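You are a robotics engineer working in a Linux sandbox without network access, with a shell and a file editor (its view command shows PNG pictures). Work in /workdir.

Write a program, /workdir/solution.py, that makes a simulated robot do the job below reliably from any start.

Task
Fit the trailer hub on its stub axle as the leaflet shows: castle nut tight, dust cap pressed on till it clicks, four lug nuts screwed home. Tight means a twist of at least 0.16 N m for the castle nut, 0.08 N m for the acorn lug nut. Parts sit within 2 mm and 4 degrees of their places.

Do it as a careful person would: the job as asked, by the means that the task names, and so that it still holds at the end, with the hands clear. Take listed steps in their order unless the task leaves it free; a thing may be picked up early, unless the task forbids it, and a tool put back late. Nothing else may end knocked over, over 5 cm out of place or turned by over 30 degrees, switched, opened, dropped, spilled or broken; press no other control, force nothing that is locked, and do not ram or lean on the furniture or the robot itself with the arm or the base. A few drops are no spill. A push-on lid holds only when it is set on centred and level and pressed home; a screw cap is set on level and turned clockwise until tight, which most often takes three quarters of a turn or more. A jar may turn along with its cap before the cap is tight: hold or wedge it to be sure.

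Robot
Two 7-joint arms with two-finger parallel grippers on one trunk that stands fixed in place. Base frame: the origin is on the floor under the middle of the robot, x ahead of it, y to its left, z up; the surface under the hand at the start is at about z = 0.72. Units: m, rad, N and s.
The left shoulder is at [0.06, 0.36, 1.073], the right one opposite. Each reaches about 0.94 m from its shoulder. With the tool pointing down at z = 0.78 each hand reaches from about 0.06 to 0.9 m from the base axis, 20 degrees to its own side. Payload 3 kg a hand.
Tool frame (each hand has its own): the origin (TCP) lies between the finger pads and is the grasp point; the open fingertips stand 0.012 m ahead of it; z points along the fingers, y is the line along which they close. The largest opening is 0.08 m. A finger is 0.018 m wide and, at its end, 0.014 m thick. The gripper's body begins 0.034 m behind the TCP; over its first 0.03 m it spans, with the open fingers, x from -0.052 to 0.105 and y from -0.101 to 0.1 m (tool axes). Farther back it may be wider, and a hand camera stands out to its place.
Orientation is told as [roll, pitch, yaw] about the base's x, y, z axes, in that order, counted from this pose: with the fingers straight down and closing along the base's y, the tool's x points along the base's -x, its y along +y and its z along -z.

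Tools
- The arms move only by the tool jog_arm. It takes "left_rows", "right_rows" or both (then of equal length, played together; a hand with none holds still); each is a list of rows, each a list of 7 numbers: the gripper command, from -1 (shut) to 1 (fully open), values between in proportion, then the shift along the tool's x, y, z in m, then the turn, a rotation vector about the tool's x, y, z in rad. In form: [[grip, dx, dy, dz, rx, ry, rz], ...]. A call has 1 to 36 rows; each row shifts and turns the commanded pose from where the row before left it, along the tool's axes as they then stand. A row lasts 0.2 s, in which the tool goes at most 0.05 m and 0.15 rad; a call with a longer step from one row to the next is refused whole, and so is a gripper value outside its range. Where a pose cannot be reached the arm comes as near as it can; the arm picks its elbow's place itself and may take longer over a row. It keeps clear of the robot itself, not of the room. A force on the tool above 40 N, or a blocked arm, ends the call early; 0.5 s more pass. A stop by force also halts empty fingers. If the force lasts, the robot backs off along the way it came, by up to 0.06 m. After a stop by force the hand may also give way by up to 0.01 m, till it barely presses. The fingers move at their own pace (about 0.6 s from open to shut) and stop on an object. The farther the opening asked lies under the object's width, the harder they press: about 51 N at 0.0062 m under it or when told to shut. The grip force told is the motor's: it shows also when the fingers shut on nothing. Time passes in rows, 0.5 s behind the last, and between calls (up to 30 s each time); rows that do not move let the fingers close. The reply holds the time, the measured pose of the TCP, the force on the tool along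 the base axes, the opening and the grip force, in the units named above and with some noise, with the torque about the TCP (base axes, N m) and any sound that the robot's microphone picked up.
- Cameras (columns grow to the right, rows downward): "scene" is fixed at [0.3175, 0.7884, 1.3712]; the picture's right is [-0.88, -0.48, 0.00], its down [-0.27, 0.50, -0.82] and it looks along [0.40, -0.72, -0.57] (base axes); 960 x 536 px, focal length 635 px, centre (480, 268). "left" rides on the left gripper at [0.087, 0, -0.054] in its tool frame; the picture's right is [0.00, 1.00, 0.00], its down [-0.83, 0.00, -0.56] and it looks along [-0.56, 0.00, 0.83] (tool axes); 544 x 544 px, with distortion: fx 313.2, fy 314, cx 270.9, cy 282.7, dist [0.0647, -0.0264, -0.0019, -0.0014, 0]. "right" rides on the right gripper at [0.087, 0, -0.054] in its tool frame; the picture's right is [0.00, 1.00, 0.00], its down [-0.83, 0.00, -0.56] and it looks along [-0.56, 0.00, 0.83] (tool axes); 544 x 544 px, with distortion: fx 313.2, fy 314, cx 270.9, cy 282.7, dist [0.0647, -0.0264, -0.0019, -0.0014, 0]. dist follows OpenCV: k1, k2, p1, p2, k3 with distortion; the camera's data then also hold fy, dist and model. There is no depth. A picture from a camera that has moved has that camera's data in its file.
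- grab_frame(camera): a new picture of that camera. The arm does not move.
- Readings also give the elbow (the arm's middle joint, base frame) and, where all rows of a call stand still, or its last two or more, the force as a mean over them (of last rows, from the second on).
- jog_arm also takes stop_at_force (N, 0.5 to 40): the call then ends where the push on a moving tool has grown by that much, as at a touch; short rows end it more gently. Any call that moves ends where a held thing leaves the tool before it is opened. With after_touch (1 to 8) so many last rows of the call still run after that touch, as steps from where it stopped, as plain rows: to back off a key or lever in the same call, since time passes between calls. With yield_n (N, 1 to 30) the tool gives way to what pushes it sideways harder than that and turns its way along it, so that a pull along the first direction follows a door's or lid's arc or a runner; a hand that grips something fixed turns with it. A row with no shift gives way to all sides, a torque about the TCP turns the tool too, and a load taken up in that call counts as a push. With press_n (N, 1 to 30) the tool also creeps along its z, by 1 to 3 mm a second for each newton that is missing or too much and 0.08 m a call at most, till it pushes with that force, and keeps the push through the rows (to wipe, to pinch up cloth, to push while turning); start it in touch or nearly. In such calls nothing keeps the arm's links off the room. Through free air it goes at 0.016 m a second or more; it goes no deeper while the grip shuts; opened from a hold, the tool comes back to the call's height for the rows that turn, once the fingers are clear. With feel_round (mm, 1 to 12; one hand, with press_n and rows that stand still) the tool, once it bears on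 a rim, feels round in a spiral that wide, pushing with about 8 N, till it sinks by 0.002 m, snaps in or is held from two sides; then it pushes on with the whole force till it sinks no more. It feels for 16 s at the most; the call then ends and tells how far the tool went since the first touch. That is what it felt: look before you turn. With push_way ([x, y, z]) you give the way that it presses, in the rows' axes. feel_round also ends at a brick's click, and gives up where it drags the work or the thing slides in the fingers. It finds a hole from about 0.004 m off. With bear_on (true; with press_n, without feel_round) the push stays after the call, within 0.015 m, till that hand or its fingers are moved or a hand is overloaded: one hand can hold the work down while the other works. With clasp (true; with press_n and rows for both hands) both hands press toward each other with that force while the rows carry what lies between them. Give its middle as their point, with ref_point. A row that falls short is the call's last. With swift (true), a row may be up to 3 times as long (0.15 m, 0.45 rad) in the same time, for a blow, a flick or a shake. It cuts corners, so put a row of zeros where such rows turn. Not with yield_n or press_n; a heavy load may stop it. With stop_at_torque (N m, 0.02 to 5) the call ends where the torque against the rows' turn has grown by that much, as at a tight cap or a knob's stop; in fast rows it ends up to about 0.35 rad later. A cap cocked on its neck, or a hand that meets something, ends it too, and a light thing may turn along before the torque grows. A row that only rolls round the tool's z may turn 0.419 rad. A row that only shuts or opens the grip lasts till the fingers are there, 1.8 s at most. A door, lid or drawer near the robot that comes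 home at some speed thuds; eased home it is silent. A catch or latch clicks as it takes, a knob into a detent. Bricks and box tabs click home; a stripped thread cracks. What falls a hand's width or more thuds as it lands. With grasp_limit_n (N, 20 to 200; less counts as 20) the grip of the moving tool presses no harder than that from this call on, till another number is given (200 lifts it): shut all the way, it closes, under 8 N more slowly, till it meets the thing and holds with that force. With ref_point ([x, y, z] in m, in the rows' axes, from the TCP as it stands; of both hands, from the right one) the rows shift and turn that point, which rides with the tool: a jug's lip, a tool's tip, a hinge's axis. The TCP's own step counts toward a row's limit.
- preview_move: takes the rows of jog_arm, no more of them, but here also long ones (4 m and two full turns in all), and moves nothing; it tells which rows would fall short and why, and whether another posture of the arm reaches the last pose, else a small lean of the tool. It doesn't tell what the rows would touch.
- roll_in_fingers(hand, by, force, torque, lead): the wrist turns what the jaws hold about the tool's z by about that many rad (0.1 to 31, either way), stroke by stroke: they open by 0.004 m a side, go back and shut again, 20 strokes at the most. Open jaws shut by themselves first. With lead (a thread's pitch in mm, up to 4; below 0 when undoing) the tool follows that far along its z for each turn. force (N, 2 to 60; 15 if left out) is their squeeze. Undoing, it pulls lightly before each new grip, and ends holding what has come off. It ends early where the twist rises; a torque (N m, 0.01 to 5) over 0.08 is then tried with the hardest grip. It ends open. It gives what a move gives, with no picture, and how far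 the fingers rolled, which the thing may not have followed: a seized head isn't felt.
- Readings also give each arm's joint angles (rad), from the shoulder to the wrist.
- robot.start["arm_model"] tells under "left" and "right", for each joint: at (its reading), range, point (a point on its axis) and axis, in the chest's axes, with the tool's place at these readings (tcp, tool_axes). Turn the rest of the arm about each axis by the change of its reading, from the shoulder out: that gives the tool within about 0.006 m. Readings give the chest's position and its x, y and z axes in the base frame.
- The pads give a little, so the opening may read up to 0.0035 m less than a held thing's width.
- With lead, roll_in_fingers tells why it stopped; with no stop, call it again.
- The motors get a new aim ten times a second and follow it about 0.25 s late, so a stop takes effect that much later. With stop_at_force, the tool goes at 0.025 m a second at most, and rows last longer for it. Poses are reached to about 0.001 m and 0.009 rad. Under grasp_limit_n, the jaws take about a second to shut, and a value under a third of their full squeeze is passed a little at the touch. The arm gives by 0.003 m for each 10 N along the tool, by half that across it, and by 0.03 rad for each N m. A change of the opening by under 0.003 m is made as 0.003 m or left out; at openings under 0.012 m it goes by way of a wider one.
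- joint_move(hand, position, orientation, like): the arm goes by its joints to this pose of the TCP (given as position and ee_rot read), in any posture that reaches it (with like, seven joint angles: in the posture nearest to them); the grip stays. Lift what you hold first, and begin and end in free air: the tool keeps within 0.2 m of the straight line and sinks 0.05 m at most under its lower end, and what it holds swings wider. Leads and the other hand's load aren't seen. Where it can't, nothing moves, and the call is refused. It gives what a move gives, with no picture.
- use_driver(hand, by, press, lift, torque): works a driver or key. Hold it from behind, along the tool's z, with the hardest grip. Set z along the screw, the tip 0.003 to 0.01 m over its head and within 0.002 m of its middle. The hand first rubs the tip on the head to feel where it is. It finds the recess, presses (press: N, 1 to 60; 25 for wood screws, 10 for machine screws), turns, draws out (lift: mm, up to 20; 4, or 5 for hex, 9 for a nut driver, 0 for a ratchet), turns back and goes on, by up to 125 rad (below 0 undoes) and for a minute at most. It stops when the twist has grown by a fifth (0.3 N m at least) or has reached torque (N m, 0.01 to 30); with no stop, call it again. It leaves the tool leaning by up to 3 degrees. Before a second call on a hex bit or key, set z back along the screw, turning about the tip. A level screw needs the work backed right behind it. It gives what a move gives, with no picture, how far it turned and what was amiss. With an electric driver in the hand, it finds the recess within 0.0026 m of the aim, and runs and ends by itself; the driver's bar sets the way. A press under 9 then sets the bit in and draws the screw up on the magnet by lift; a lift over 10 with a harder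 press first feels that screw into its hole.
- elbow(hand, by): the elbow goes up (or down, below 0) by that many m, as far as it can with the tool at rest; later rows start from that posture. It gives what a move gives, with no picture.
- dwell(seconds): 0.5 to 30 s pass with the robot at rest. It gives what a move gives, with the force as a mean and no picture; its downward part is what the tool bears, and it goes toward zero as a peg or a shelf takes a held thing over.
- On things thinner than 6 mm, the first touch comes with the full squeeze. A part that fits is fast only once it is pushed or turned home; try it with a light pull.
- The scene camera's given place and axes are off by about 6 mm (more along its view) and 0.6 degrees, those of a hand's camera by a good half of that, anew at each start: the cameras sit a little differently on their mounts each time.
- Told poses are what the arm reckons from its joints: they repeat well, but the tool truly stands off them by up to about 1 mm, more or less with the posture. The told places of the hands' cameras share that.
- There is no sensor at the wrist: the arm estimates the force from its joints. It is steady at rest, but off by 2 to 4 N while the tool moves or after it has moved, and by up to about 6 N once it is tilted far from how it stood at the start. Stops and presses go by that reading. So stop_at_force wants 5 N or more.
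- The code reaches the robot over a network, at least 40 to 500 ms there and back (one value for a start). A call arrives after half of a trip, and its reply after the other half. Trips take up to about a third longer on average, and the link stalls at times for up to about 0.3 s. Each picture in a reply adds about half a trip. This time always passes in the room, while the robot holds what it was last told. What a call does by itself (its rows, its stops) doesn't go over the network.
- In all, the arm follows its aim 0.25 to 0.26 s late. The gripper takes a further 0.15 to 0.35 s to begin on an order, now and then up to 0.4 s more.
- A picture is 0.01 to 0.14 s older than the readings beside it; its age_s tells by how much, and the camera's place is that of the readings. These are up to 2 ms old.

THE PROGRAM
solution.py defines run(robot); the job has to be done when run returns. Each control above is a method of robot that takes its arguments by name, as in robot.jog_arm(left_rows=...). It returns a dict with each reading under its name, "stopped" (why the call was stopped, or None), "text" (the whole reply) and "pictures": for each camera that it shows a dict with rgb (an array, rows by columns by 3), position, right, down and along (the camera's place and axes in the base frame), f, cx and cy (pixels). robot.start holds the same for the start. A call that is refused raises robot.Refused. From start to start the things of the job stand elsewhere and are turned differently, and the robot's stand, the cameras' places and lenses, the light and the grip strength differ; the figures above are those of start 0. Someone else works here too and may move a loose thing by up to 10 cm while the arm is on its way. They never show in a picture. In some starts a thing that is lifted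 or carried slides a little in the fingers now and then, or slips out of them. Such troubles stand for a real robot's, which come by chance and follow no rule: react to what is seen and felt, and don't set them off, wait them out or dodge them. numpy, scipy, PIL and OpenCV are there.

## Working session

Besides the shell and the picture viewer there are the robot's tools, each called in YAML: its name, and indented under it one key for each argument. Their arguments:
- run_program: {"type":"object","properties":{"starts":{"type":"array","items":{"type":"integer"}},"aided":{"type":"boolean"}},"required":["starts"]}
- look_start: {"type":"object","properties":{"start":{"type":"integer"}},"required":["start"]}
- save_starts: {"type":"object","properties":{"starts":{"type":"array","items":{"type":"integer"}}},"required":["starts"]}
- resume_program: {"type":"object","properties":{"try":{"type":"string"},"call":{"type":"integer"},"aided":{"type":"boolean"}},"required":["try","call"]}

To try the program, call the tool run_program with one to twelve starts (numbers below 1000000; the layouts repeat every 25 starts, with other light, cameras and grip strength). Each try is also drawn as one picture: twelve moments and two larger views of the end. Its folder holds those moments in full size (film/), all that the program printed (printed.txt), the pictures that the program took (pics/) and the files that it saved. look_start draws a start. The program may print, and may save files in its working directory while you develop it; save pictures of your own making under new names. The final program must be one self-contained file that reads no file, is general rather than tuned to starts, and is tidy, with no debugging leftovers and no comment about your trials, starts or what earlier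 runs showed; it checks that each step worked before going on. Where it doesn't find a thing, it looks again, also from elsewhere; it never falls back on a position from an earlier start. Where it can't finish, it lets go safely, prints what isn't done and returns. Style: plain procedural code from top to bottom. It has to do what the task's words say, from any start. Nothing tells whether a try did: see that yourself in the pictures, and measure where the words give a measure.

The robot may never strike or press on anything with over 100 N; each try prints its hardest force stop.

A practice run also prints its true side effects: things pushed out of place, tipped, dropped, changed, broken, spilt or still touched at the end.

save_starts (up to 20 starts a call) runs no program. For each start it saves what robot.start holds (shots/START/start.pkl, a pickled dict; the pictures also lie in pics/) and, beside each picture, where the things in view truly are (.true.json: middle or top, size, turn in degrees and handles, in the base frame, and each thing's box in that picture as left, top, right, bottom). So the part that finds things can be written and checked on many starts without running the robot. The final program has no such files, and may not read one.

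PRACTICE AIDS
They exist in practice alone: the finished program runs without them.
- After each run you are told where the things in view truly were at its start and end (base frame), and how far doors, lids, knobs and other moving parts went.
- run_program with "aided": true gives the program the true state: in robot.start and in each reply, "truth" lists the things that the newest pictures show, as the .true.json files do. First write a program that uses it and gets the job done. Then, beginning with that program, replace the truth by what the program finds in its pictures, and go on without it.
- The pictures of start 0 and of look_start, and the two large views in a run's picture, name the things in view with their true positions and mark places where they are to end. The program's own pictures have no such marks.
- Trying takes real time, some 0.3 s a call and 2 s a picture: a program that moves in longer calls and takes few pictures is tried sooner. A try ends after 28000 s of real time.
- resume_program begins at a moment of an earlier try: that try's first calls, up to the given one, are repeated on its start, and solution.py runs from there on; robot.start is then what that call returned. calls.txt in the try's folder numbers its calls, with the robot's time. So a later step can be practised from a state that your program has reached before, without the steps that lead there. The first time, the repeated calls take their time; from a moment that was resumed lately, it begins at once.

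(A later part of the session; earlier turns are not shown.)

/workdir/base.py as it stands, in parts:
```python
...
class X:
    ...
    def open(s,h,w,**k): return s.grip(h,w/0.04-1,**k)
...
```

```bash
cd /workdir && cat src/a_head.py src/b_motion.py src/c_plan.py src/i_grasp.py
```

```text
"""Fit the trailer hub on its stub axle, in the order of the leaflet.

All places are in the board's frame: its origin is the point of the board's top under the axle, its
axes are those of the robot's base. A pose is a pair of a place and a matrix of axes.
"""
from types import SimpleNamespace

import cv2
import numpy as np
from scipy.ndimage import maximum_filter1d
from scipy.optimize import least_squares
from scipy.spatial import ConvexHull
from scipy.spatial.transform import Rotation

MM = 0.001
DEG = np.pi / 180
UP = np.array([0.0, 0.0, 1.0])
CHANCE = np.random.default_rng(0)

# The robot.
TOOL_DOWN = np.diag([-1.0, 1.0, -1.0])
SHOULDER = {"left": np.array([0.06, 0.36, 1.073]), "right": np.array([0.06, -0.36, 1.073])}
PARKING = {"left": np.array([0.68, 0.59, 0.98]), "right": np.array([0.68, -0.59, 0.98])}
PLAIN_POSTURE = [0, 0.45, 0, 1.8, 0, 1.0, 0]
YAW_MIDDLE = {"left": -45 * DEG, "right": 45 * DEG}
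UPPER_ARM, FOREARM, WRIST_OFFSET, HAND_LENGTH = 0.3266, 0.3928, 0.088, 0.207
CAMERA_PLACE = np.array([87, 0, -54]) * MM
CAMERA_AXIS = np.array([-0.5631, 0.0, 0.8264])
FINGERTIP = 12.2 * MM
FULL_OPENING = 80 * MM

# The fixture.
BOARD_HEIGHT = 0.732
PLATE_HOLES = np.array([[x, y, 10] for x in (-55, 55) for y in (-70, 70)]) * MM
PEGS = {kind: np.array([-105, y, 8]) * MM
        for kind, y in (("seal", 165), ("inner bearing", 245), ("outer bearing", -165), ("washer", -245))}
# Upright solids in mm: middle x and y, half length and width, radius of the corners, top.
FIXTURE = np.array([[0, 0, 2000, 2000, 0, -12],      # table
                    [-10, 0, 170, 365, 0, 0],        # board
                    [152.5, 0, 7.5, 365, 0, 16],     # rail
                    [0, 0, 70, 85, 0, 10],           # axle plate
                    [0, 0, 0, 0, 22, 36],            # shoulder of the axle
                    [0, 0, 0, 0, 12.5, 126],         # spindle
                    [-105, 165, 0, 0, 21, 13], [-105, 245, 0, 0, 18, 16],
                    [-105, -165, 0, 0, 18, 16], [-105, -245, 0, 0, 15, 13]]) * MM
# The leaflet leans back behind the board.
LEAFLET = SimpleNamespace(foot=0.18, lean=0.35, half_width=0.3, top=0.26)
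# In front of this line a part that slips out of the fingers might roll off the table.
SAFE_FRONT = -115 * MM
# The room that may be taken up by any loose part, by the small ones, and by the finished hub at any angle.
ANY_PART = np.array([[0, 0, 200, 420, 0, 80]]) * MM
LITTER = np.array([[0, 0, 2000, 2000, 0, 22]]) * MM
FINISHED_HUB = np.array([[0, 0, 0, 0, 66, 93], [0, 0, 0, 0, 31, 135]]) * MM

# The parts. In mm: the width between the fingers, the least and most height of the grip over the middle, how far
# aside of the pads the middle may be, and its height once fitted. Then the steps in degrees at which the fingers meet
# it squarely, the grip's force, and the share of its outline that has to show in pictures.
PARTS = {kind: SimpleNamespace(width=width * MM, low=low * MM, high=high * MM, aside=aside * MM, seat=seat * MM,
                               step=step, force=force, share=share)
         for kind, width, low, high, aside, seat, step, force, share in (
             ("seal", 50, 3, 10.5, 8, 33, 15, 30, 0.22),
             ("inner bearing", 45, 0, 7.5, 7, 43.5, 15, 45, 0.22),
             ("hub", 58, 27, 30, 15, 69, 90, 70, 0.2),
             ("outer bearing", 45, 10, 13, 7, 103, 15, 30, 0.22),
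             ("washer", 38, 8.3, 11.5, 8, 111.5, 15, 20, 0.22),
             ("castle nut", 30, 6, 12, 11, 121, 60, 40, 0.15),
             ("dust cap", 57, 5, 12.5, 9, 118, 15, 20, 0.2),
             ("lug nut", 21, 2.5, 10, 7.5, 77.5, 90, 40, 0.15))}


# ---------------------------------------------------------------- poses and motion

def turn(vector):
    return Rotation.from_rotvec(vector).as_matrix()


def unit(vector):
    return vector / np.maximum(np.linalg.norm(vector, axis=-1, keepdims=True), 1e-12)


def heading(angle):
    return np.array([np.cos(angle), np.sin(angle), 0.0])


def wrapped(angle, period=2 * np.pi):
    return (angle + period / 2) % period - period / 2


def attitude(yaw, pitch=0.0):
    """Axes of the tool. A positive pitch lowers the camera and points the fingers along the yaw."""
    angles = np.stack(np.broadcast_arrays(yaw, np.negative(pitch)), -1)
    return Rotation.from_euler("ZY", angles).as_matrix() @ TOOL_DOWN


def yaw_middle(arm, place):
    out = place - arm.shoulder
    return YAW_MIDDLE[arm.name] + np.arctan2(out[..., 1], out[..., 0])


def lean_and_yaw(arm, place, axes):
    """Split tool axes into a lean from the vertical and a yaw that lies in the wrist's range."""
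    hinge = np.cross(-UP, axes[..., 2])
    lean = unit(hinge) * np.arccos(np.clip(-axes[..., 2:, 2], -1, 1))
    level = turn(-lean) @ axes @ TOOL_DOWN
    middle = yaw_middle(arm, place)
    return lean, middle + wrapped(np.arctan2(level[..., 1, 0], level[..., 0, 0]) - middle)


def route(arm, start, goal, step=40 * MM, angle=0.14):
    """Poses on the straight way from one pose to another, one for each row."""
    lean0, yaw0 = lean_and_yaw(arm, *start)
    lean1, yaw1 = lean_and_yaw(arm, *goal)
    swing = np.linalg.norm(lean1 - lean0) + abs(yaw1 - yaw0)
    count = max(1, int(np.ceil(max(np.linalg.norm(goal[0] - start[0]) / step, swing / angle))))
    shares = np.arange(1, count + 1)[:, None] / count
    axes = turn(lean0 + (lean1 - lean0) * shares) @ attitude(yaw0 + (yaw1 - yaw0) * shares[:, 0])
    return list(zip(start[0] + (goal[0] - start[0]) * shares, axes))


def take_reading(arm, reply):
    arm.place = np.array(reply[arm.name + "_position"]) - arm.origin
    arm.axes = Rotation.from_euler("xyz", reply[arm.name + "_ee_rot"]).as_matrix() @ TOOL_DOWN
    arm.force = np.array(reply[arm.name + "_force"])
    arm.width = reply[arm.name + "_width"]
    arm.text = reply["text"]
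    arm.stopped = reply["stopped"] or ""
    arm.heard += arm.text.partition("heard:")[2].partition("\n")[0]


def make_arm(robot, name):
    arm = SimpleNamespace(robot=robot, name=name, opening=FULL_OPENING, held=None, heard="", mount=np.zeros(6),
                          origin=BOARD_HEIGHT * UP, shoulder=SHOULDER[name] - BOARD_HEIGHT * UP)
    take_reading(arm, robot.start)
    arm.aim = (arm.place, arm.axes)
    return arm


def set_origin(arm, origin):
    """Tell the arm where the board's frame lies by its own reckoning."""
    change = origin - arm.origin
    arm.origin, arm.shoulder, arm.place = origin, arm.shoulder - change, arm.place - change
    arm.aim = (arm.aim[0] - change, arm.aim[1])


def rows_along(pose, poses, openings):
    """Rows that lead from a pose through others, and where they end. The robot takes four decimals."""
    rows = []
    for (place, axes), opening in zip(poses, openings):
        offset = (pose[1].T @ (place - pose[0])).round(4)
        swing = Rotation.from_matrix(pose[1].T @ axes).as_rotvec().round(4)
        rows.append([float(np.clip(2 * opening / FULL_OPENING - 1, -1, 1)), *offset.tolist(), *swing.tolist()])
        pose = (pose[0] + pose[1] @ offset, pose[1] @ turn(swing))
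    return rows, pose


def follow(arm, poses, openings=None, **options):
    """Run the tool through the poses. True when it got to the last one."""
    lead_in = route(arm, arm.aim, poses[0], angle=0.145)[:-1]
    poses, openings = lead_in + poses, [arm.opening] * len(lead_in) + (openings or [arm.opening] * len(poses))
    for first in range(0, len(poses), 36):
        batch = poses[first:first + 36]
        rows, end = rows_along(arm.aim, batch, openings[first:first + 36])
        take_reading(arm, arm.robot.jog_arm(**{arm.name + "_rows": rows}, **options))
        arm.opening = openings[first + len(batch) - 1]
        if "on the row's line" in arm.stopped:
            way = unit(batch[-1][0] - arm.aim[0])
            arm.aim = (arm.aim[0] + way * (way @ (arm.place - arm.aim[0])), arm.aim[1])
            return False
        if arm.stopped or "out of reach" in arm.text:
            arm.aim = (arm.place, arm.axes)
            return False
        arm.aim = end
    return True


def true_up(arm, share):
    """Take a share of the arm's error of pose into account, so that the next move makes up for it."""
    place, axes = arm.aim
    swing = Rotation.from_matrix(arm.axes @ axes.T).as_rotvec()
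    arm.aim = (place + share * (arm.place - place), turn(share * swing) @ axes)


def can_follow(arm, poses):
    """Ask the robot whether the arm gets through the poses, without moving it."""
    poses = poses[::-max(2, len(poses) // 30 + 1)][::-1]
    rows, _ = rows_along(arm.aim, poses, [arm.opening] * len(poses))
    try:
        reply = arm.robot.preview_move(**{arm.name + "_rows": rows})
    except arm.robot.Refused:
        return False
    return "would fall short" not in reply["text"]


def move(arm, place, axes=None, step=40 * MM, angle=0.14, **options):
    goal = (np.array(place, float), arm.aim[1] if axes is None else axes)
    return follow(arm, route(arm, arm.aim, goal, step, angle), **options)


def shift(arm, offset, **options):
    return move(arm, arm.aim[0] + offset, **options)


def set_fingers(arm, opening, **options):
    return follow(arm, [arm.aim], [opening], **options)


# ---------------------------------------------------------------- reach and room

def strain(arm, places, axes):
    """How awkward tool poses are for the arm: 0 when easy, infinite beyond its reach or its wrist's range."""
    pointing = axes[..., 2]
    out = places - HAND_LENGTH * pointing - arm.shoulder
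    wrist = out - WRIST_OFFSET * unit(out - np.sum(out * pointing, -1, keepdims=True) * pointing)
    distance = np.linalg.norm(wrist, axis=-1)
    spare = UPPER_ARM + FOREARM - distance
    corner = np.arccos(np.clip((distance ** 2 + FOREARM ** 2 - UPPER_ARM ** 2) / (2 * distance * FOREARM), -1, 1))
    slope = (np.arcsin(wrist[..., 2] / distance) - corner - 12 * DEG)[..., None]
    forearm = unit(wrist * [1, 1, 0]) * np.cos(slope) + UP * np.sin(slope)
    bend = np.arccos(np.clip(np.sum(forearm * pointing, -1), -1, 1))
    twist = np.abs(lean_and_yaw(arm, places, axes)[1] - yaw_middle(arm, places))
    cost = (np.maximum(0, 1 - spare / (30 * MM)) + np.maximum(0, 1 - bend / (25 * DEG))
            + np.maximum(0, twist / (30 * DEG) - 4))
    return np.where((spare > 5 * MM) & (twist < 152 * DEG), cost, np.inf)


def block(x, y, z, spacing):
    """Points on the surface of a block that is given by its spans in mm."""
    ticks = [np.linspace(low, high, int((high - low) / spacing) + 2) for low, high in (x, y, z)]
    grid = np.stack(np.meshgrid(*ticks), -1).reshape(-1, 3)
    return grid[((grid == grid.min(0)) | (grid == grid.max(0))).any(1)] * MM


FINGER_BLOCKS = [block((-9, 9), (0, 14), (-7, 12.2), 7), block((-10, 10), (8, 20), (-15, -8), 13),
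                 block((-10.5, 10.5), (11, 26), (-34, -21), 16)]
HAND_POINTS = np.concatenate([block((-20, 20), (-101, 101), (-50, -34), 17),       # palm
                              block((-32, 32), (-101, 101), (-95, -60), 21),
                              block((-55, -40), (-18, 18), (-70, -45), 26),        # plug
                              block((72, 108), (-18, 18), (-80, -45), 19),         # camera
                              [(45 * heading(angle * DEG) - back * UP) * MM                    # wrist
                               for angle in range(0, 360, 30) for back in range(110, 250, 26)]])


def finger_points(opening):
    """Points of both fingers, for one opening or for many."""
    finger = np.concatenate(FINGER_BLOCKS) + np.multiply.outer(opening, [[0, 0.5, 0]])
    return np.concatenate([finger, finger * [1, -1, 1]], -2)


def placed(points, places, axes):
    """Points of a thing's own frame, for one pose of it or for many."""
    return places[..., None, :] + points @ np.swapaxes(axes, -1, -2)


def beside(x, y, solid):
    """The level distance from an upright solid; negative within its outline."""
    out_x, out_y = np.abs(x - solid[0]) - solid[2], np.abs(y - solid[1]) - solid[3]
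    return np.hypot(np.maximum(out_x, 0), np.maximum(out_y, 0)) + np.minimum(np.maximum(out_x, out_y), 0) - solid[4]


def clearance(points, solids):
    """How far the nearest of the points keeps from the solids and the leaflet; negative inside them."""
    x, y, z = np.moveaxis(points, -1, 0)
    least = np.max([LEAFLET.foot + LEAFLET.lean * z - x, np.abs(y) - LEAFLET.half_width, z - LEAFLET.top], 0)
    for solid in solids:
        out, over = beside(x, y, solid), z - solid[5]
        gap = np.hypot(np.maximum(out, 0), np.maximum(over, 0)) + np.minimum(np.maximum(out, over), 0)
        least = np.minimum(least, gap)
    return least.min(-1)


def lift_needed(points, solids, margin):
    """How far the points have to rise to keep a margin from the solids and the leaflet."""
    x, y, z = np.moveaxis(points, -1, 0)
    floor = np.minimum((x + margin - LEAFLET.foot) / LEAFLET.lean, LEAFLET.top + margin)
    floor *= np.abs(y) < LEAFLET.half_width + margin
    for solid in solids:
        floor = np.maximum(floor, (beside(x, y, solid) < margin) * (solid[5] + margin))
    return (floor - z).max(-1)


def solids_of(job, without=None):
    """Everything that a hand has to keep clear of."""
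    return np.concatenate([FIXTURE, job.unknown] + [thing.solids for thing in job.loose + job.fitted
                                                    if thing is not without])


def exposure(places):
    """How far places lie in front of the safe line."""
    return np.maximum(SAFE_FRONT - places[..., 0], 0)


def body_of(arm):
    """Points of the hand and of what it holds, in the tool's frame."""
    load = [placed(SHAPES[arm.held.kind].shell, *arm.held.pose)] if arm.held else []
    return np.concatenate([HAND_POINTS, finger_points(max(arm.width, arm.opening)), *load])


def route_through(arm, stops, step):
    legs = [(start, goal) for start, goal in zip(stops, stops[1:])
            if np.abs(goal[0] - start[0]).max() + np.abs(goal[1] - start[1]).max() > 1e-5]
    return [pose for leg in legs for pose in route(arm, *leg, step)] or stops[-1:]


def ways_to(arm, solids, goal, margin=12 * MM):
    """Free ways to a pose, the best first. A part is carried low, and well away from the table's edge."""
    start, body = arm.aim, body_of(arm)
    drawn_in = (start[0] + goal[0]) / 2 - [80 * MM, 0, 0]
    direct = route(arm, start, goal)
    vias, step, level = [[], [(drawn_in, direct[len(direct) // 2][1])]], 40 * MM, max(start[0][2], goal[0][2])
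    if arm.held:
        vias += [[(start[0], goal[1])], [(drawn_in, goal[1])]]
        step, level = 30 * MM, min(start[0][2], goal[0][2])
    ways = []
    for via in vias:
        places, axes = map(np.array, zip(start, *route_through(arm, [start, *via, goal], 0.95 * step)))
        needed = places[:, 2] + lift_needed(placed(body, places, axes), np.concatenate([solids, LITTER]), margin)
        needed = np.maximum(maximum_filter1d(needed, 3), [start[0][2], *[level] * (len(places) - 2), goal[0][2]])
        places[:, 2] = np.minimum(np.maximum.accumulate(needed), np.maximum.accumulate(needed[::-1])[::-1])
< truncated lines 319-465 >
...                            gripped=gripped[best], light=mounting and thing.kind == "seal"))
        found.sort(key=lambda grasp: grasp.cost)
    return found[:count]


# ---------------------------------------------------------------- picking up and setting down

HOVER = 40 * MM
SEAL_SQUEEZE = 42 * MM


def in_hand(arm, pose):
    """A pose in the tool's frame, midway between the fingers."""
    return (pose[0] - arm.place) @ arm.axes * [1, 0, 1], arm.axes.T @ pose[1]


def held_pose(arm):
    return arm.place + arm.axes @ arm.held.pose[0], arm.axes @ arm.held.pose[1]


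def holding_at(held, place, yaw, pitch):
    """Tool poses that bring the middle of the held part to a place."""
    axes = attitude(yaw, pitch)
    return place - axes @ held.pose[0], axes


def see_held(arm):
    """Check in a picture that the part is in the hand, and note how it has slid or swung in the fingers.

    One picture tells distance badly. So the soft seal, and any part that seems to have moved little, is taken to
    have slid straight down.
    """
    held, view, (place, axes) = arm.held, snap(arm), held_pose(arm)
    starts = [(place + arm.axes @ [x * MM, 0, z * MM], turn(arm.axes[:, 1] * swing * DEG) @ axes)
              for x, z, swing in ((0, 0, 0), (0, 1, 0), (0, 5, 0), (5, 0, 0), (-5, 0, 0), (0, 0, 20), (0, 0, -20))]
    shape = SHAPES[held.kind]
    if held.kind == "seal":
        shape = SQUEEZED_SEAL
        starts += [(place + 2 * MM * UP, turn(arm.axes[:, 0] * roll * DEG) @ axes) for roll in (-12, 12)]
    fits = [refine(shape, pose, [view], np.array([2, 0.3, 2]) * MM, np.array([1.5, 6, 2]) * DEG, frame=arm.axes)
            for pose in starts]
    best = max(fits, key=lambda fit: fit.score)
    if best.share < 0.8 * PARTS[held.kind].share:
        return False
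    good = [fit.pose for fit in fits if fit.score > 0.88 * best.score]
    moved = np.median([pose[0] for pose in good], 0) - place
    swing = np.arcsin(np.median([np.cross(axes[:, 2], pose[1][:, 2]) @ arm.axes[:, 1] for pose in good]))
    depth, rise = np.linalg.lstsq(np.array([unit(place - view.place), UP]).T, moved, rcond=None)[0]
    if abs(depth) < 5 * MM or held.kind == "seal":
        moved = rise * UP
    if np.linalg.norm(moved) > 1.5 * MM or abs(swing) > 4 * DEG:
        held.pose = in_hand(arm, (place + moved, turn(arm.axes[:, 1] * swing * (abs(swing) > 4 * DEG)) @ axes))
    return True


def still_holds(arm):
    """Whether the part is still in the hand. In a light grip the soft seal can't be felt, so it has to be seen."""
    if arm.held.kind == "seal":
        return see_held(arm) if arm.opening else arm.width > 15 * MM
    return 0.75 * PARTS[arm.held.kind].width < arm.width < PARTS[arm.held.kind].width + 10 * MM


def carry_through(arm, poses):
    """Follow the poses with a part in the hand. False when it is lost or the arm is held up."""
    for _ in range(3):
        if follow(arm, poses):
            return arm.opening > 0 or still_holds(arm)
        if "left the tool" not in arm.stopped or not still_holds(arm):
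            return False
        nearest = np.argmin([np.linalg.norm(place - arm.place) + 0.1 * np.linalg.norm(axes - arm.axes)
                             for place, axes in poses])
        poses = route(arm, arm.aim, poses[nearest]) + poses[nearest + 1:]
    return False


def let_go(arm, rise=HOVER):
    """Open the fingers a little and draw them away from the part."""
    width = max(arm.width, PARTS[arm.held.kind].width) if arm.held else arm.width
    arm.held = None
    set_fingers(arm, min(width + 9 * MM, FULL_OPENING))
    shift(arm, rise * way_out(arm.aim[1]), step=15 * MM)


def twist_off(job, arm, seal):
    """Draw the seal, which clings to its peg, off with a twist as wide as there is room for."""
    middle, (place, axes) = seal.pose[0], arm.aim
    body = np.concatenate([HAND_POINTS, finger_points(PARTS["seal"].width)])
    for angle in (-40, 40, -20, 20, 0):
        twists = turn(np.linspace(0, angle * DEG, 7)[:, None] * UP)
        places, all_axes = middle + twists @ (place - middle) + np.linspace(0, 7 * MM, 7)[:, None] * UP, twists @ axes
        room = clearance(placed(body, places, all_axes), solids_of(job))
        if room.min() > min(room[0] - MM, 4 * MM) and strain(arm, places, all_axes).max() < 1:
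            break
    for goal in ((places[-1], all_axes[-1]), (places[-1] + 33 * MM * UP, all_axes[-1])):
        if not move(arm, *goal, step=15 * MM, angle=0.1):
            move(arm, *goal, step=15 * MM, angle=0.1)
    return see_held(arm)


def way_up(job, arm, top):
    """The way on which a part is lifted. Near the table's edge it turns inward as soon as there is room."""
    place, axes = arm.aim
    for inward in exposure(place) * np.array([1, 0.6, 0.3]):
        for share in (0.1, 0.4, 0.6):
            bend, end = (place + share * (top - place), axes), (top + [inward, 0, 0], axes)
            places = np.linspace(bend[0], end[0], 20)
            if (clearance(placed(body_of(arm), places, axes), solids_of(job)).min() > 2.5 * MM
                    and strain(arm, *end) < max(1, strain(arm, *bend))):
                return route_through(arm, [arm.aim, bend, end], 8 * MM)
    return route(arm, arm.aim, (top, axes), 8 * MM)


def pick_up(job, arm, thing, options):
    """Take a thing by the first grasp that the arm can reach. True when it hangs in the hand."""
    kind, part = thing.kind, PARTS[thing.kind]
    for grasp in options:
        (place, axes), arm.opening = grasp.pose, grasp.opening
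        hover = (place + HOVER * way_out(axes), axes)
        if travel(job, arm, hover, route(arm, hover, grasp.pose, 10 * MM)):
            break
    else:
        return False
    fit = refine(SHAPES[kind], thing.pose, [snap(arm)], 0.7 * MM, 2 * DEG, (1, 1, 1, 0, 0, 0))
    # Something may hide the thing from here, so this last look isn't allowed to hold up the job for good.
    if job.setbacks < 3 and (fit.share < 0.6 * part.share or np.linalg.norm(fit.pose[0] - thing.pose[0]) > 3 * MM):
        return False
    move(arm, place - (1.5 * MM * UP if kind == "washer" else 0), step=10 * MM, stop_at_force=7)
    if np.linalg.norm(arm.place - place) > 3 * MM:
        move(arm, hover[0], step=15 * MM)
        return False
    set_fingers(arm, SEAL_SQUEEZE if grasp.light else 0, grasp_limit_n=200 if grasp.light else part.force)
    arm.held = SimpleNamespace(kind=kind, pose=(in_hand(arm, thing.pose)[0], grasp.gripped),
                               up=taking_frame(thing)[:, 2] @ thing.pose[1])
    if kind != "seal" and not still_holds(arm):
        let_go(arm)
        return False
    job.loose = [other for other in job.loose if other is not thing]
    return twist_off(job, arm, thing) if grasp.light else carry_through(arm, way_up(job, arm, hover[0]))


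def turn_over(job, giver):
    """Pass a part that hangs upside down to the other hand, which takes it by its top. Gives the arm that has it."""
    taker, held, part = other_arm(job, giver), giver.held, PARTS[giver.held.kind]
    side = np.sign(taker.shoulder[1] - giver.shoulder[1])
    meeting = np.array([-0.14, -giver.origin[1], 0.24])
    axes = turn([side * np.pi / 2, 0, 0]) @ attitude(0.0, upright_pitch(-held.pose[1][:, 2]))
    way = free_way(job, giver, (meeting - axes @ held.pose[0], axes))
    if not (way and carry_through(giver, way)):
        return giver
    see_held(giver)
    place, top = held_pose(giver)[0], held_pose(giver)[1][:, 2]
    axes = turn([-side * np.pi / 2, 0, 0]) @ attitude(-side * np.pi / 2)
    grip = (place + max(part.low, 6 * MM) * top, axes)
    ready = (grip[0] - 0.15 * axes[:, 2], axes)
    taker.opening = opening = min(part.width + 20 * MM, FULL_OPENING)
    if not travel(job, taker, ready, route(taker, ready, grip)):
        return giver
    move(taker, grip[0] - 35 * MM * axes[:, 2])
    if move(taker, grip[0], step=10 * MM, stop_at_force=9):
        set_fingers(taker, 0, grasp_limit_n=part.force)
        taker.held = SimpleNamespace(kind=held.kind, pose=in_hand(taker, held_pose(giver)), up=UP)
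    leaving, staying = (giver, taker) if taker.held and still_holds(taker) else (taker, giver)
    leaving.held = None
    set_fingers(leaving, opening)
    shift(leaving, -0.1 * leaving.aim[1][:, 2], step=20 * MM)
    park(job, leaving)
    return staying


def with_stack(job):
    """The bench as it will be once the hub stands on the axle."""
    return SimpleNamespace(**{**vars(job), "unknown": np.concatenate([job.unknown, FINISHED_HUB])})


def resting_pitch(arm):
    """The tool's pitch that brings the held part as near to level on the board as the hand allows."""
    held = arm.held
    for pitch in np.linspace(1, 0, 15) * upright_pitch(held.pose[1] @ held.up):
        height = -(placed(SHAPES[held.kind].hull, *held.pose) @ attitude(0.0, pitch)[2]).min()
        if height + (HAND_POINTS @ attitude(0.0, pitch)[2]).min() > 4 * MM:
            break
    return pitch, max(height - MM, MM - (finger_points(arm.width) @ attitude(0.0, pitch)[2]).min())


def resting_places(job, arm):
    """Tool poses that put the held part on a free spot of the board, with the part as it then lies; the best first.

    There the left hand has to be able to take it as it has to be mounted.
    """
    held, shape, solids = arm.held, SHAPES[arm.held.kind], solids_of(job)
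    pitch, height = resting_pitch(arm)
    x, y, yaws = (grid.ravel() for grid in np.meshgrid(np.arange(-155, 130, 20) * MM, np.arange(-330, 340, 20) * MM,
                                                       np.arange(0, 360, 20) * DEG))
    spots = np.stack([x, y, np.full(len(x), height + attitude(0.0, pitch)[2] @ held.pose[0])], -1)
    places, axes = holding_at(held, spots, yaws, pitch)
    room = clearance(spots[:, None] * [1, 1, 0], solids[2:]) - shape.radius
    cost = (strain(arm, places, axes) + 2 * np.linalg.norm(places - arm.place, axis=1)
            + 2 * np.maximum(0, 1 - room / (35 * MM)) + (exposure(spots) / (40 * MM)) ** 2
            + 0.1 * np.abs(lean_and_yaw(arm, places, axes)[1] - lean_and_yaw(arm, *arm.aim)[1]))
    if held.kind == "lug nut":
        domes = axes @ held.pose[1][:, 2]
        again = attitude(np.arctan2(domes[:, 1], domes[:, 0]), -45 * DEG)
    else:
        again = attitude(yaw_middle(job.left, spots))
    cost += 2 * strain(job.left, spots, again)
    cost[(room < 10 * MM) | (x - 0.8 * shape.radius < -180 * MM) | (np.abs(y) + shape.radius > 360 * MM)] = np.inf
    found = []
    for best in np.argsort(cost)[:np.isfinite(cost).sum()][:400]:
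        goal, thing = (places[best], axes[best]), make_thing(held.kind, (spots[best], axes[best] @ held.pose[1]))
        if len(found) < 40 and clearance(placed(HAND_POINTS, *goal), solids) > 2.5 * MM:
            level = taking_frame(thing)[2, 2] > 0.995 and not is_upside_down(thing)
            found += [(cost[best] + grasp.cost, goal, thing)
                      for grasp in grasps(with_stack(job), job.left, thing, level, 1)]
    return [choice[1:] for choice in sorted(found, key=lambda choice: choice[0])]


def set_down(job, arm):
    """Put the held part on the board, and count it among the loose things."""
    for goal, thing in resting_places(job, arm):
        hover = (goal[0] + 25 * MM * UP, goal[1])
        way = free_way(job, arm, hover, route(arm, hover, goal, 10 * MM))
        if way:
            if not carry_through(arm, way):
                return False
            move(arm, goal[0], step=2.5 * MM, stop_at_force=6)
            job.loose.append(thing)
            let_go(arm)
            return True
    return False


def empty_hand(job, arm):
    """Put down what the hand still holds. Gives the place round which the part has to be sought, if there is one."""
    if arm.held is None or still_holds(arm) and set_down(job, arm):
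        return None
    if still_holds(arm):
        move(arm, arm.aim[0] * [1, 1, 0], step=2.5 * MM, stop_at_force=6)
    place = arm.place
    let_go(arm)
    return place


def recover(job, arm):
    """After a step that went wrong: put the part down, or look for it where it fell."""
    job.setbacks += 1
    held, place = arm.held, empty_hand(job, arm)
    if place is not None:
        print(f"The {held.kind} has left the hand; looking for it.")
        job.empty = []
        search(job, place)


def best_plan(job, things, mounting):
    """The easiest way to take one of the things. Moving it first counts as dearer than taking it for mounting."""
    ways = [(job.left, False, 1.2), (job.right, False, 1.2)] + [(job.left, True, 0)] * mounting
    plans = [SimpleNamespace(cost=options[0].cost + penalty, thing=thing, arm=arm, mounting=direct, options=options)
             for thing in things for arm, direct, penalty in ways
             for options in [grasps(job, arm, thing, direct)] if options]
    none = SimpleNamespace(cost=np.inf, thing=things[0], arm=nearer_arm(job, things[0].pose[0]), options=[])
    return min(plans, key=lambda plan: plan.cost, default=none)


def carry_out(job, plan):
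    """Go one step on with a plan: look at its thing, or take it. True when the thing is held for mounting."""
    arm, thing = plan.arm, plan.thing
    if thing.looked is not arm:
        if not inspect(job, arm, thing):
            search(job, thing.pose[0])
        return False
    park(job, other_arm(job, arm))
    if pick_up(job, arm, thing, plan.options):
        if is_upside_down(thing):
            arm = turn_over(job, arm)
        if plan.mounting or set_down(job, arm):
            return plan.mounting
    thing.looked = None
    recover(job, arm)
    return False


def fetch(job, kind):
    """Get a part into the left hand, held as it has to be mounted. What lies awkwardly or in the way is moved."""
    searches = 0
    for _ in range(24):
        things = [thing for thing in job.loose if thing.kind == kind]
        if not things and searches == 4:
            break
        if not things:
            search(job)
            searches += 1
            job.setbacks += 1
            continue
        plan = best_plan(job, things, True)
        neighbours = [thing for thing in job.loose
                      if thing.kind != kind and np.linalg.norm(thing.pose[0] - plan.thing.pose[0]) < 90 * MM]
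        if plan.thing.looked and not plan.options and neighbours:
            plan = best_plan(job, neighbours, False)
        if carry_out(job, plan):
            return True
    return False


def clear_behind_axle(job):
    """Bring those parts to the front that would be hard to take once the hub stands in the way."""
    for _ in range(12):
        plans = [best_plan(job, [thing], False) for thing in job.loose
                 if thing.kind in ("castle nut", "dust cap", "lug nut")]
        plans = [plan for plan in plans if plan.options
                 and best_plan(with_stack(job), [plan.thing], True).cost > min(plan.cost + 0.6, 3)]
        if not plans:
            return
        carry_out(job, min(plans, key=lambda plan: plan.cost))
```

```bash
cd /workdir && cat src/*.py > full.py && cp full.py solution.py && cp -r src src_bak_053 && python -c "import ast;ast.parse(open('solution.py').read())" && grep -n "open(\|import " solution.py
```

```text
6:from types import SimpleNamespace
8:import cv2
9:import numpy as np
10:from scipy.ndimage import maximum_filter1d
11:from scipy.optimize import least_squares
12:from scipy.spatial import ConvexHull
13:from scipy.spatial.transform import Rotation
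```

run_program:
  starts: [418,419,420,422,424,401]

```text
start 418: the program ran to its end; ended at 1811 s after 921 calls; force stops 0; side effects: none; picture: runs/053_start418/film.png
truly, at the start (base frame, m): grease seal middle [0.66, 0.185, 0.743], turned -90.0 degrees; taper bearing middle [0.66, 0.265, 0.747], turned -90.0 degrees; taper bearing middle [0.66, -0.145, 0.747], turned -90.0 degrees; alloy trailer hub middle [0.786, 0.266, 0.77], turned 14.0 degrees; spindle washer middle [0.66, -0.225, 0.741], turned -90.0 degrees; castle nut middle [0.723, -0.326, 0.739], turned -135.0 degrees; dust cap middle [0.577, -0.201, 0.748], turned -12.0 degrees; acorn lug nut middle [0.897, -0.157, 0.742], turned 60.0 degrees; acorn lug nut middle [0.627, 0.063, 0.742], turned 41.0 degrees; acorn lug nut middle [0.874, -0.089, 0.742], turned -132.0 degrees; acorn lug nut middle [0.595, -0.008, 0.742], turned -175.0 degrees
truly, at the end (base frame, m): alloy trailer hub middle [0.765, 0.019, 0.801], turned -179.0 degrees; dust cap middle [0.765, 0.019, 0.85], turned -107.0 degrees; acorn lug nut middle [0.801, -0.017, 0.81], turned -135.0 degrees; acorn lug nut middle [0.728, 0.054, 0.81], turned 44.0 degrees; acorn lug nut middle [0.729, -0.018, 0.81], turned 136.0 degrees; acorn lug nut middle [0.8, 0.055, 0.81], turned -45.0 degrees
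The hub is fitted.

start 419: the program ran to its end; ended at 2126 s after 1176 calls; force stops 0; side effects: none; picture: runs/053_start419/film.png
truly, at the start (base frame, m): grease seal middle [0.66, 0.285, 0.743], turned -90.0 degrees; taper bearing middle [0.66, 0.365, 0.747], turned -90.0 degrees; taper bearing middle [0.66, -0.045, 0.747], turned -90.0 degrees; alloy trailer hub middle [0.782, 0.305, 0.77], turned -4.0 degrees; spindle washer middle [0.66, -0.125, 0.741], turned -90.0 degrees; castle nut middle [0.575, -0.065, 0.735], turned -69.0 degrees; dust cap middle [0.835, -0.254, 0.747], turned 42.0 degrees; acorn lug nut middle [0.818, -0.086, 0.742], turned -172.0 degrees; acorn lug nut middle [0.602, 0.095, 0.742], turned 112.0 degrees; acorn lug nut middle [0.588, -0.183, 0.742], turned 1.0 degrees; acorn lug nut middle [0.754, -0.259, 0.731], turned 125.0 degrees; stub axle middle [0.765, 0.12, 0.795], turned -90.0 degrees; trailer hub board middle [0.755, 0.12, 0.734], turned -90.0 degrees
truly, at the end (base frame, m): alloy trailer hub middle [0.766, 0.117, 0.801], turned 90.0 degrees; dust cap middle [0.766, 0.117, 0.85], turned -112.0 degrees; acorn lug nut middle [0.801, 0.153, 0.81], turned -45.0 degrees; acorn lug nut middle [0.802, 0.082, 0.81], turned -135.0 degrees; acorn lug nut middle [0.73, 0.081, 0.81], turned 135.0 degrees; acorn lug nut middle [0.73, 0.153, 0.81], turned 45.0 degrees
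The hub has left the hand; looking for it.
The hub is fitted.

start 420: the program ran to its end; ended at 1941 s after 1023 calls; force stops 0; side effects: none; picture: runs/053_start420/film.png
truly, at the start (base frame, m): grease seal middle [0.66, 0.285, 0.743], turned -90.0 degrees; taper bearing middle [0.66, 0.365, 0.747], turned -90.0 degrees; taper bearing middle [0.66, -0.045, 0.747], turned -90.0 degrees; alloy trailer hub middle [0.805, 0.429, 0.77], turned 112.0 degrees; spindle washer middle [0.66, -0.125, 0.741], turned -90.0 degrees; castle nut middle [0.735, -0.061, 0.739], turned -71.0 degrees; dust cap middle [0.696, -0.215, 0.75], turned -5.0 degrees; acorn lug nut middle [0.65, 0.118, 0.742], turned 53.0 degrees; acorn lug nut middle [0.842, -0.236, 0.742], turned -179.0 degrees; acorn lug nut middle [0.885, -0.042, 0.742], turned -81.0 degrees; acorn lug nut middle [0.765, -0.116, 0.742], turned 162.0 degrees; stub axle middle [0.765, 0.12, 0.795], turned -90.0 degrees; trailer hub board middle [0.755, 0.12, 0.734], turned -90.0 degrees
truly, at the end (base frame, m): alloy trailer hub middle [0.765, 0.118, 0.801], turned -90.0 degrees; dust cap middle [0.765, 0.118, 0.85], turned 46.0 degrees; acorn lug nut middle [0.728, 0.153, 0.81], turned 44.0 degrees; acorn lug nut middle [0.8, 0.154, 0.81], turned -46.0 degrees; acorn lug nut middle [0.729, 0.082, 0.81], turned 135.0 degrees; acorn lug nut middle [0.801, 0.082, 0.81], turned -136.0 degrees
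The washer has left the hand; looking for it.
The hub is fitted.

start 422: the program ran to its end; ended at 4448 s after 3234 calls; force stops 0; side effects: none; picture: runs/053_start422/film.png
truly, at the start (base frame, m): grease seal middle [0.71, 0.335, 0.743], turned -90.0 degrees; taper bearing middle [0.71, 0.415, 0.747], turned -90.0 degrees; taper bearing middle [0.71, 0.005, 0.747], turned -90.0 degrees; alloy trailer hub middle [0.688, 0.51, 0.77], turned -8.0 degrees; spindle washer middle [0.71, -0.075, 0.741], turned -90.0 degrees; castle nut middle [0.863, -0.113, 0.739], turned 40.0 degrees; dust cap middle [0.648, -0.126, 0.75], turned 91.0 degrees; acorn lug nut middle [0.762, -0.071, 0.742], turned -23.0 degrees; acorn lug nut middle [0.749, -0.212, 0.731], turned 110.0 degrees; acorn lug nut middle [0.667, -0.06, 0.742], turned 103.0 degrees; acorn lug nut middle [0.817, -0.058, 0.742], turned -76.0 degrees
truly, at the end (base frame, m): alloy trailer hub middle [0.816, 0.168, 0.801], turned 86.0 degrees; dust cap middle [0.816, 0.168, 0.85], turned -103.0 degrees; acorn lug nut middle [0.861, 0.379, 0.746], turned 71.0 degrees; acorn lug nut middle [0.778, 0.135, 0.81], turned 131.0 degrees; acorn lug nut middle [0.855, 0.201, 0.81], turned -49.0 degrees
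Not done: lug nut

start 424: the program ran to its end; ended at 2043 s after 987 calls; force stops 0; side effects: none; picture: runs/053_start424/film.png
truly, at the start (base frame, m): grease seal middle [0.66, 0.285, 0.743], turned -90.0 degrees; taper bearing middle [0.66, 0.365, 0.747], turned -90.0 degrees; taper bearing middle [0.66, -0.045, 0.747], turned -90.0 degrees; alloy trailer hub middle [0.769, 0.429, 0.77], turned -103.0 degrees; spindle washer middle [0.66, -0.125, 0.741], turned -90.0 degrees; castle nut middle [0.818, -0.101, 0.739], turned 95.0 degrees; dust cap middle [0.618, -0.217, 0.75], turned -40.0 degrees; acorn lug nut middle [0.591, 0.051, 0.742], turned 135.0 degrees; acorn lug nut middle [0.569, -0.094, 0.73], turned 141.0 degrees; acorn lug nut middle [0.86, 0.104, 0.742], turned 85.0 degrees; acorn lug nut middle [0.638, 0.061, 0.742], turned -103.0 degrees
truly, at the end (base frame, m): alloy trailer hub middle [0.764, 0.118, 0.801], turned 1.0 degrees; dust cap middle [0.764, 0.118, 0.85], turned 120.0 degrees; acorn lug nut middle [0.801, 0.083, 0.81], turned -134.0 degrees; acorn lug nut middle [0.728, 0.153, 0.81], turned -16.0 degrees; acorn lug nut middle [0.729, 0.081, 0.81], turned 124.0 degrees; acorn lug nut middle [0.799, 0.154, 0.81], turned -43.0 degrees
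The hub is fitted.

start 401: the program ran to its end; ended at 2223 s after 1002 calls; force stops 0; side effects: none; picture: runs/053_start401/film.png
truly, at the start (base frame, m): grease seal middle [0.66, 0.185, 0.743], turned -90.0 degrees; taper bearing middle [0.66, 0.265, 0.747], turned -90.0 degrees; taper bearing middle [0.66, -0.145, 0.747], turned -90.0 degrees; alloy trailer hub middle [0.855, 0.219, 0.77], turned 17.0 degrees; spindle washer middle [0.66, -0.225, 0.741], turned -90.0 degrees; castle nut middle [0.578, -0.349, 0.734], turned -49.0 degrees; dust cap middle [0.785, -0.283, 0.75], turned -105.0 degrees; acorn lug nut middle [0.56, 0.017, 0.73], turned -164.0 degrees; acorn lug nut middle [0.609, -0.21, 0.742], turned -30.0 degrees; acorn lug nut middle [0.592, -0.121, 0.742], turned 0.0 degrees; acorn lug nut middle [0.898, -0.229, 0.742], turned 91.0 degrees; stub axle middle [0.765, 0.02, 0.795], turned -90.0 degrees; trailer hub board middle [0.755, 0.02, 0.734], turned -90.0 degrees
truly, at the end (base frame, m): alloy trailer hub middle [0.764, 0.018, 0.801], turned 89.0 degrees; dust cap middle [0.764, 0.018, 0.85], turned 15.0 degrees; acorn lug nut middle [0.8, -0.018, 0.81], turned -16.0 degrees; acorn lug nut middle [0.801, 0.053, 0.81], turned -47.0 degrees; acorn lug nut middle [0.728, -0.017, 0.81], turned 134.0 degrees; acorn lug nut middle [0.729, 0.055, 0.81], turned 44.0 degrees
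The hub is fitted.
```

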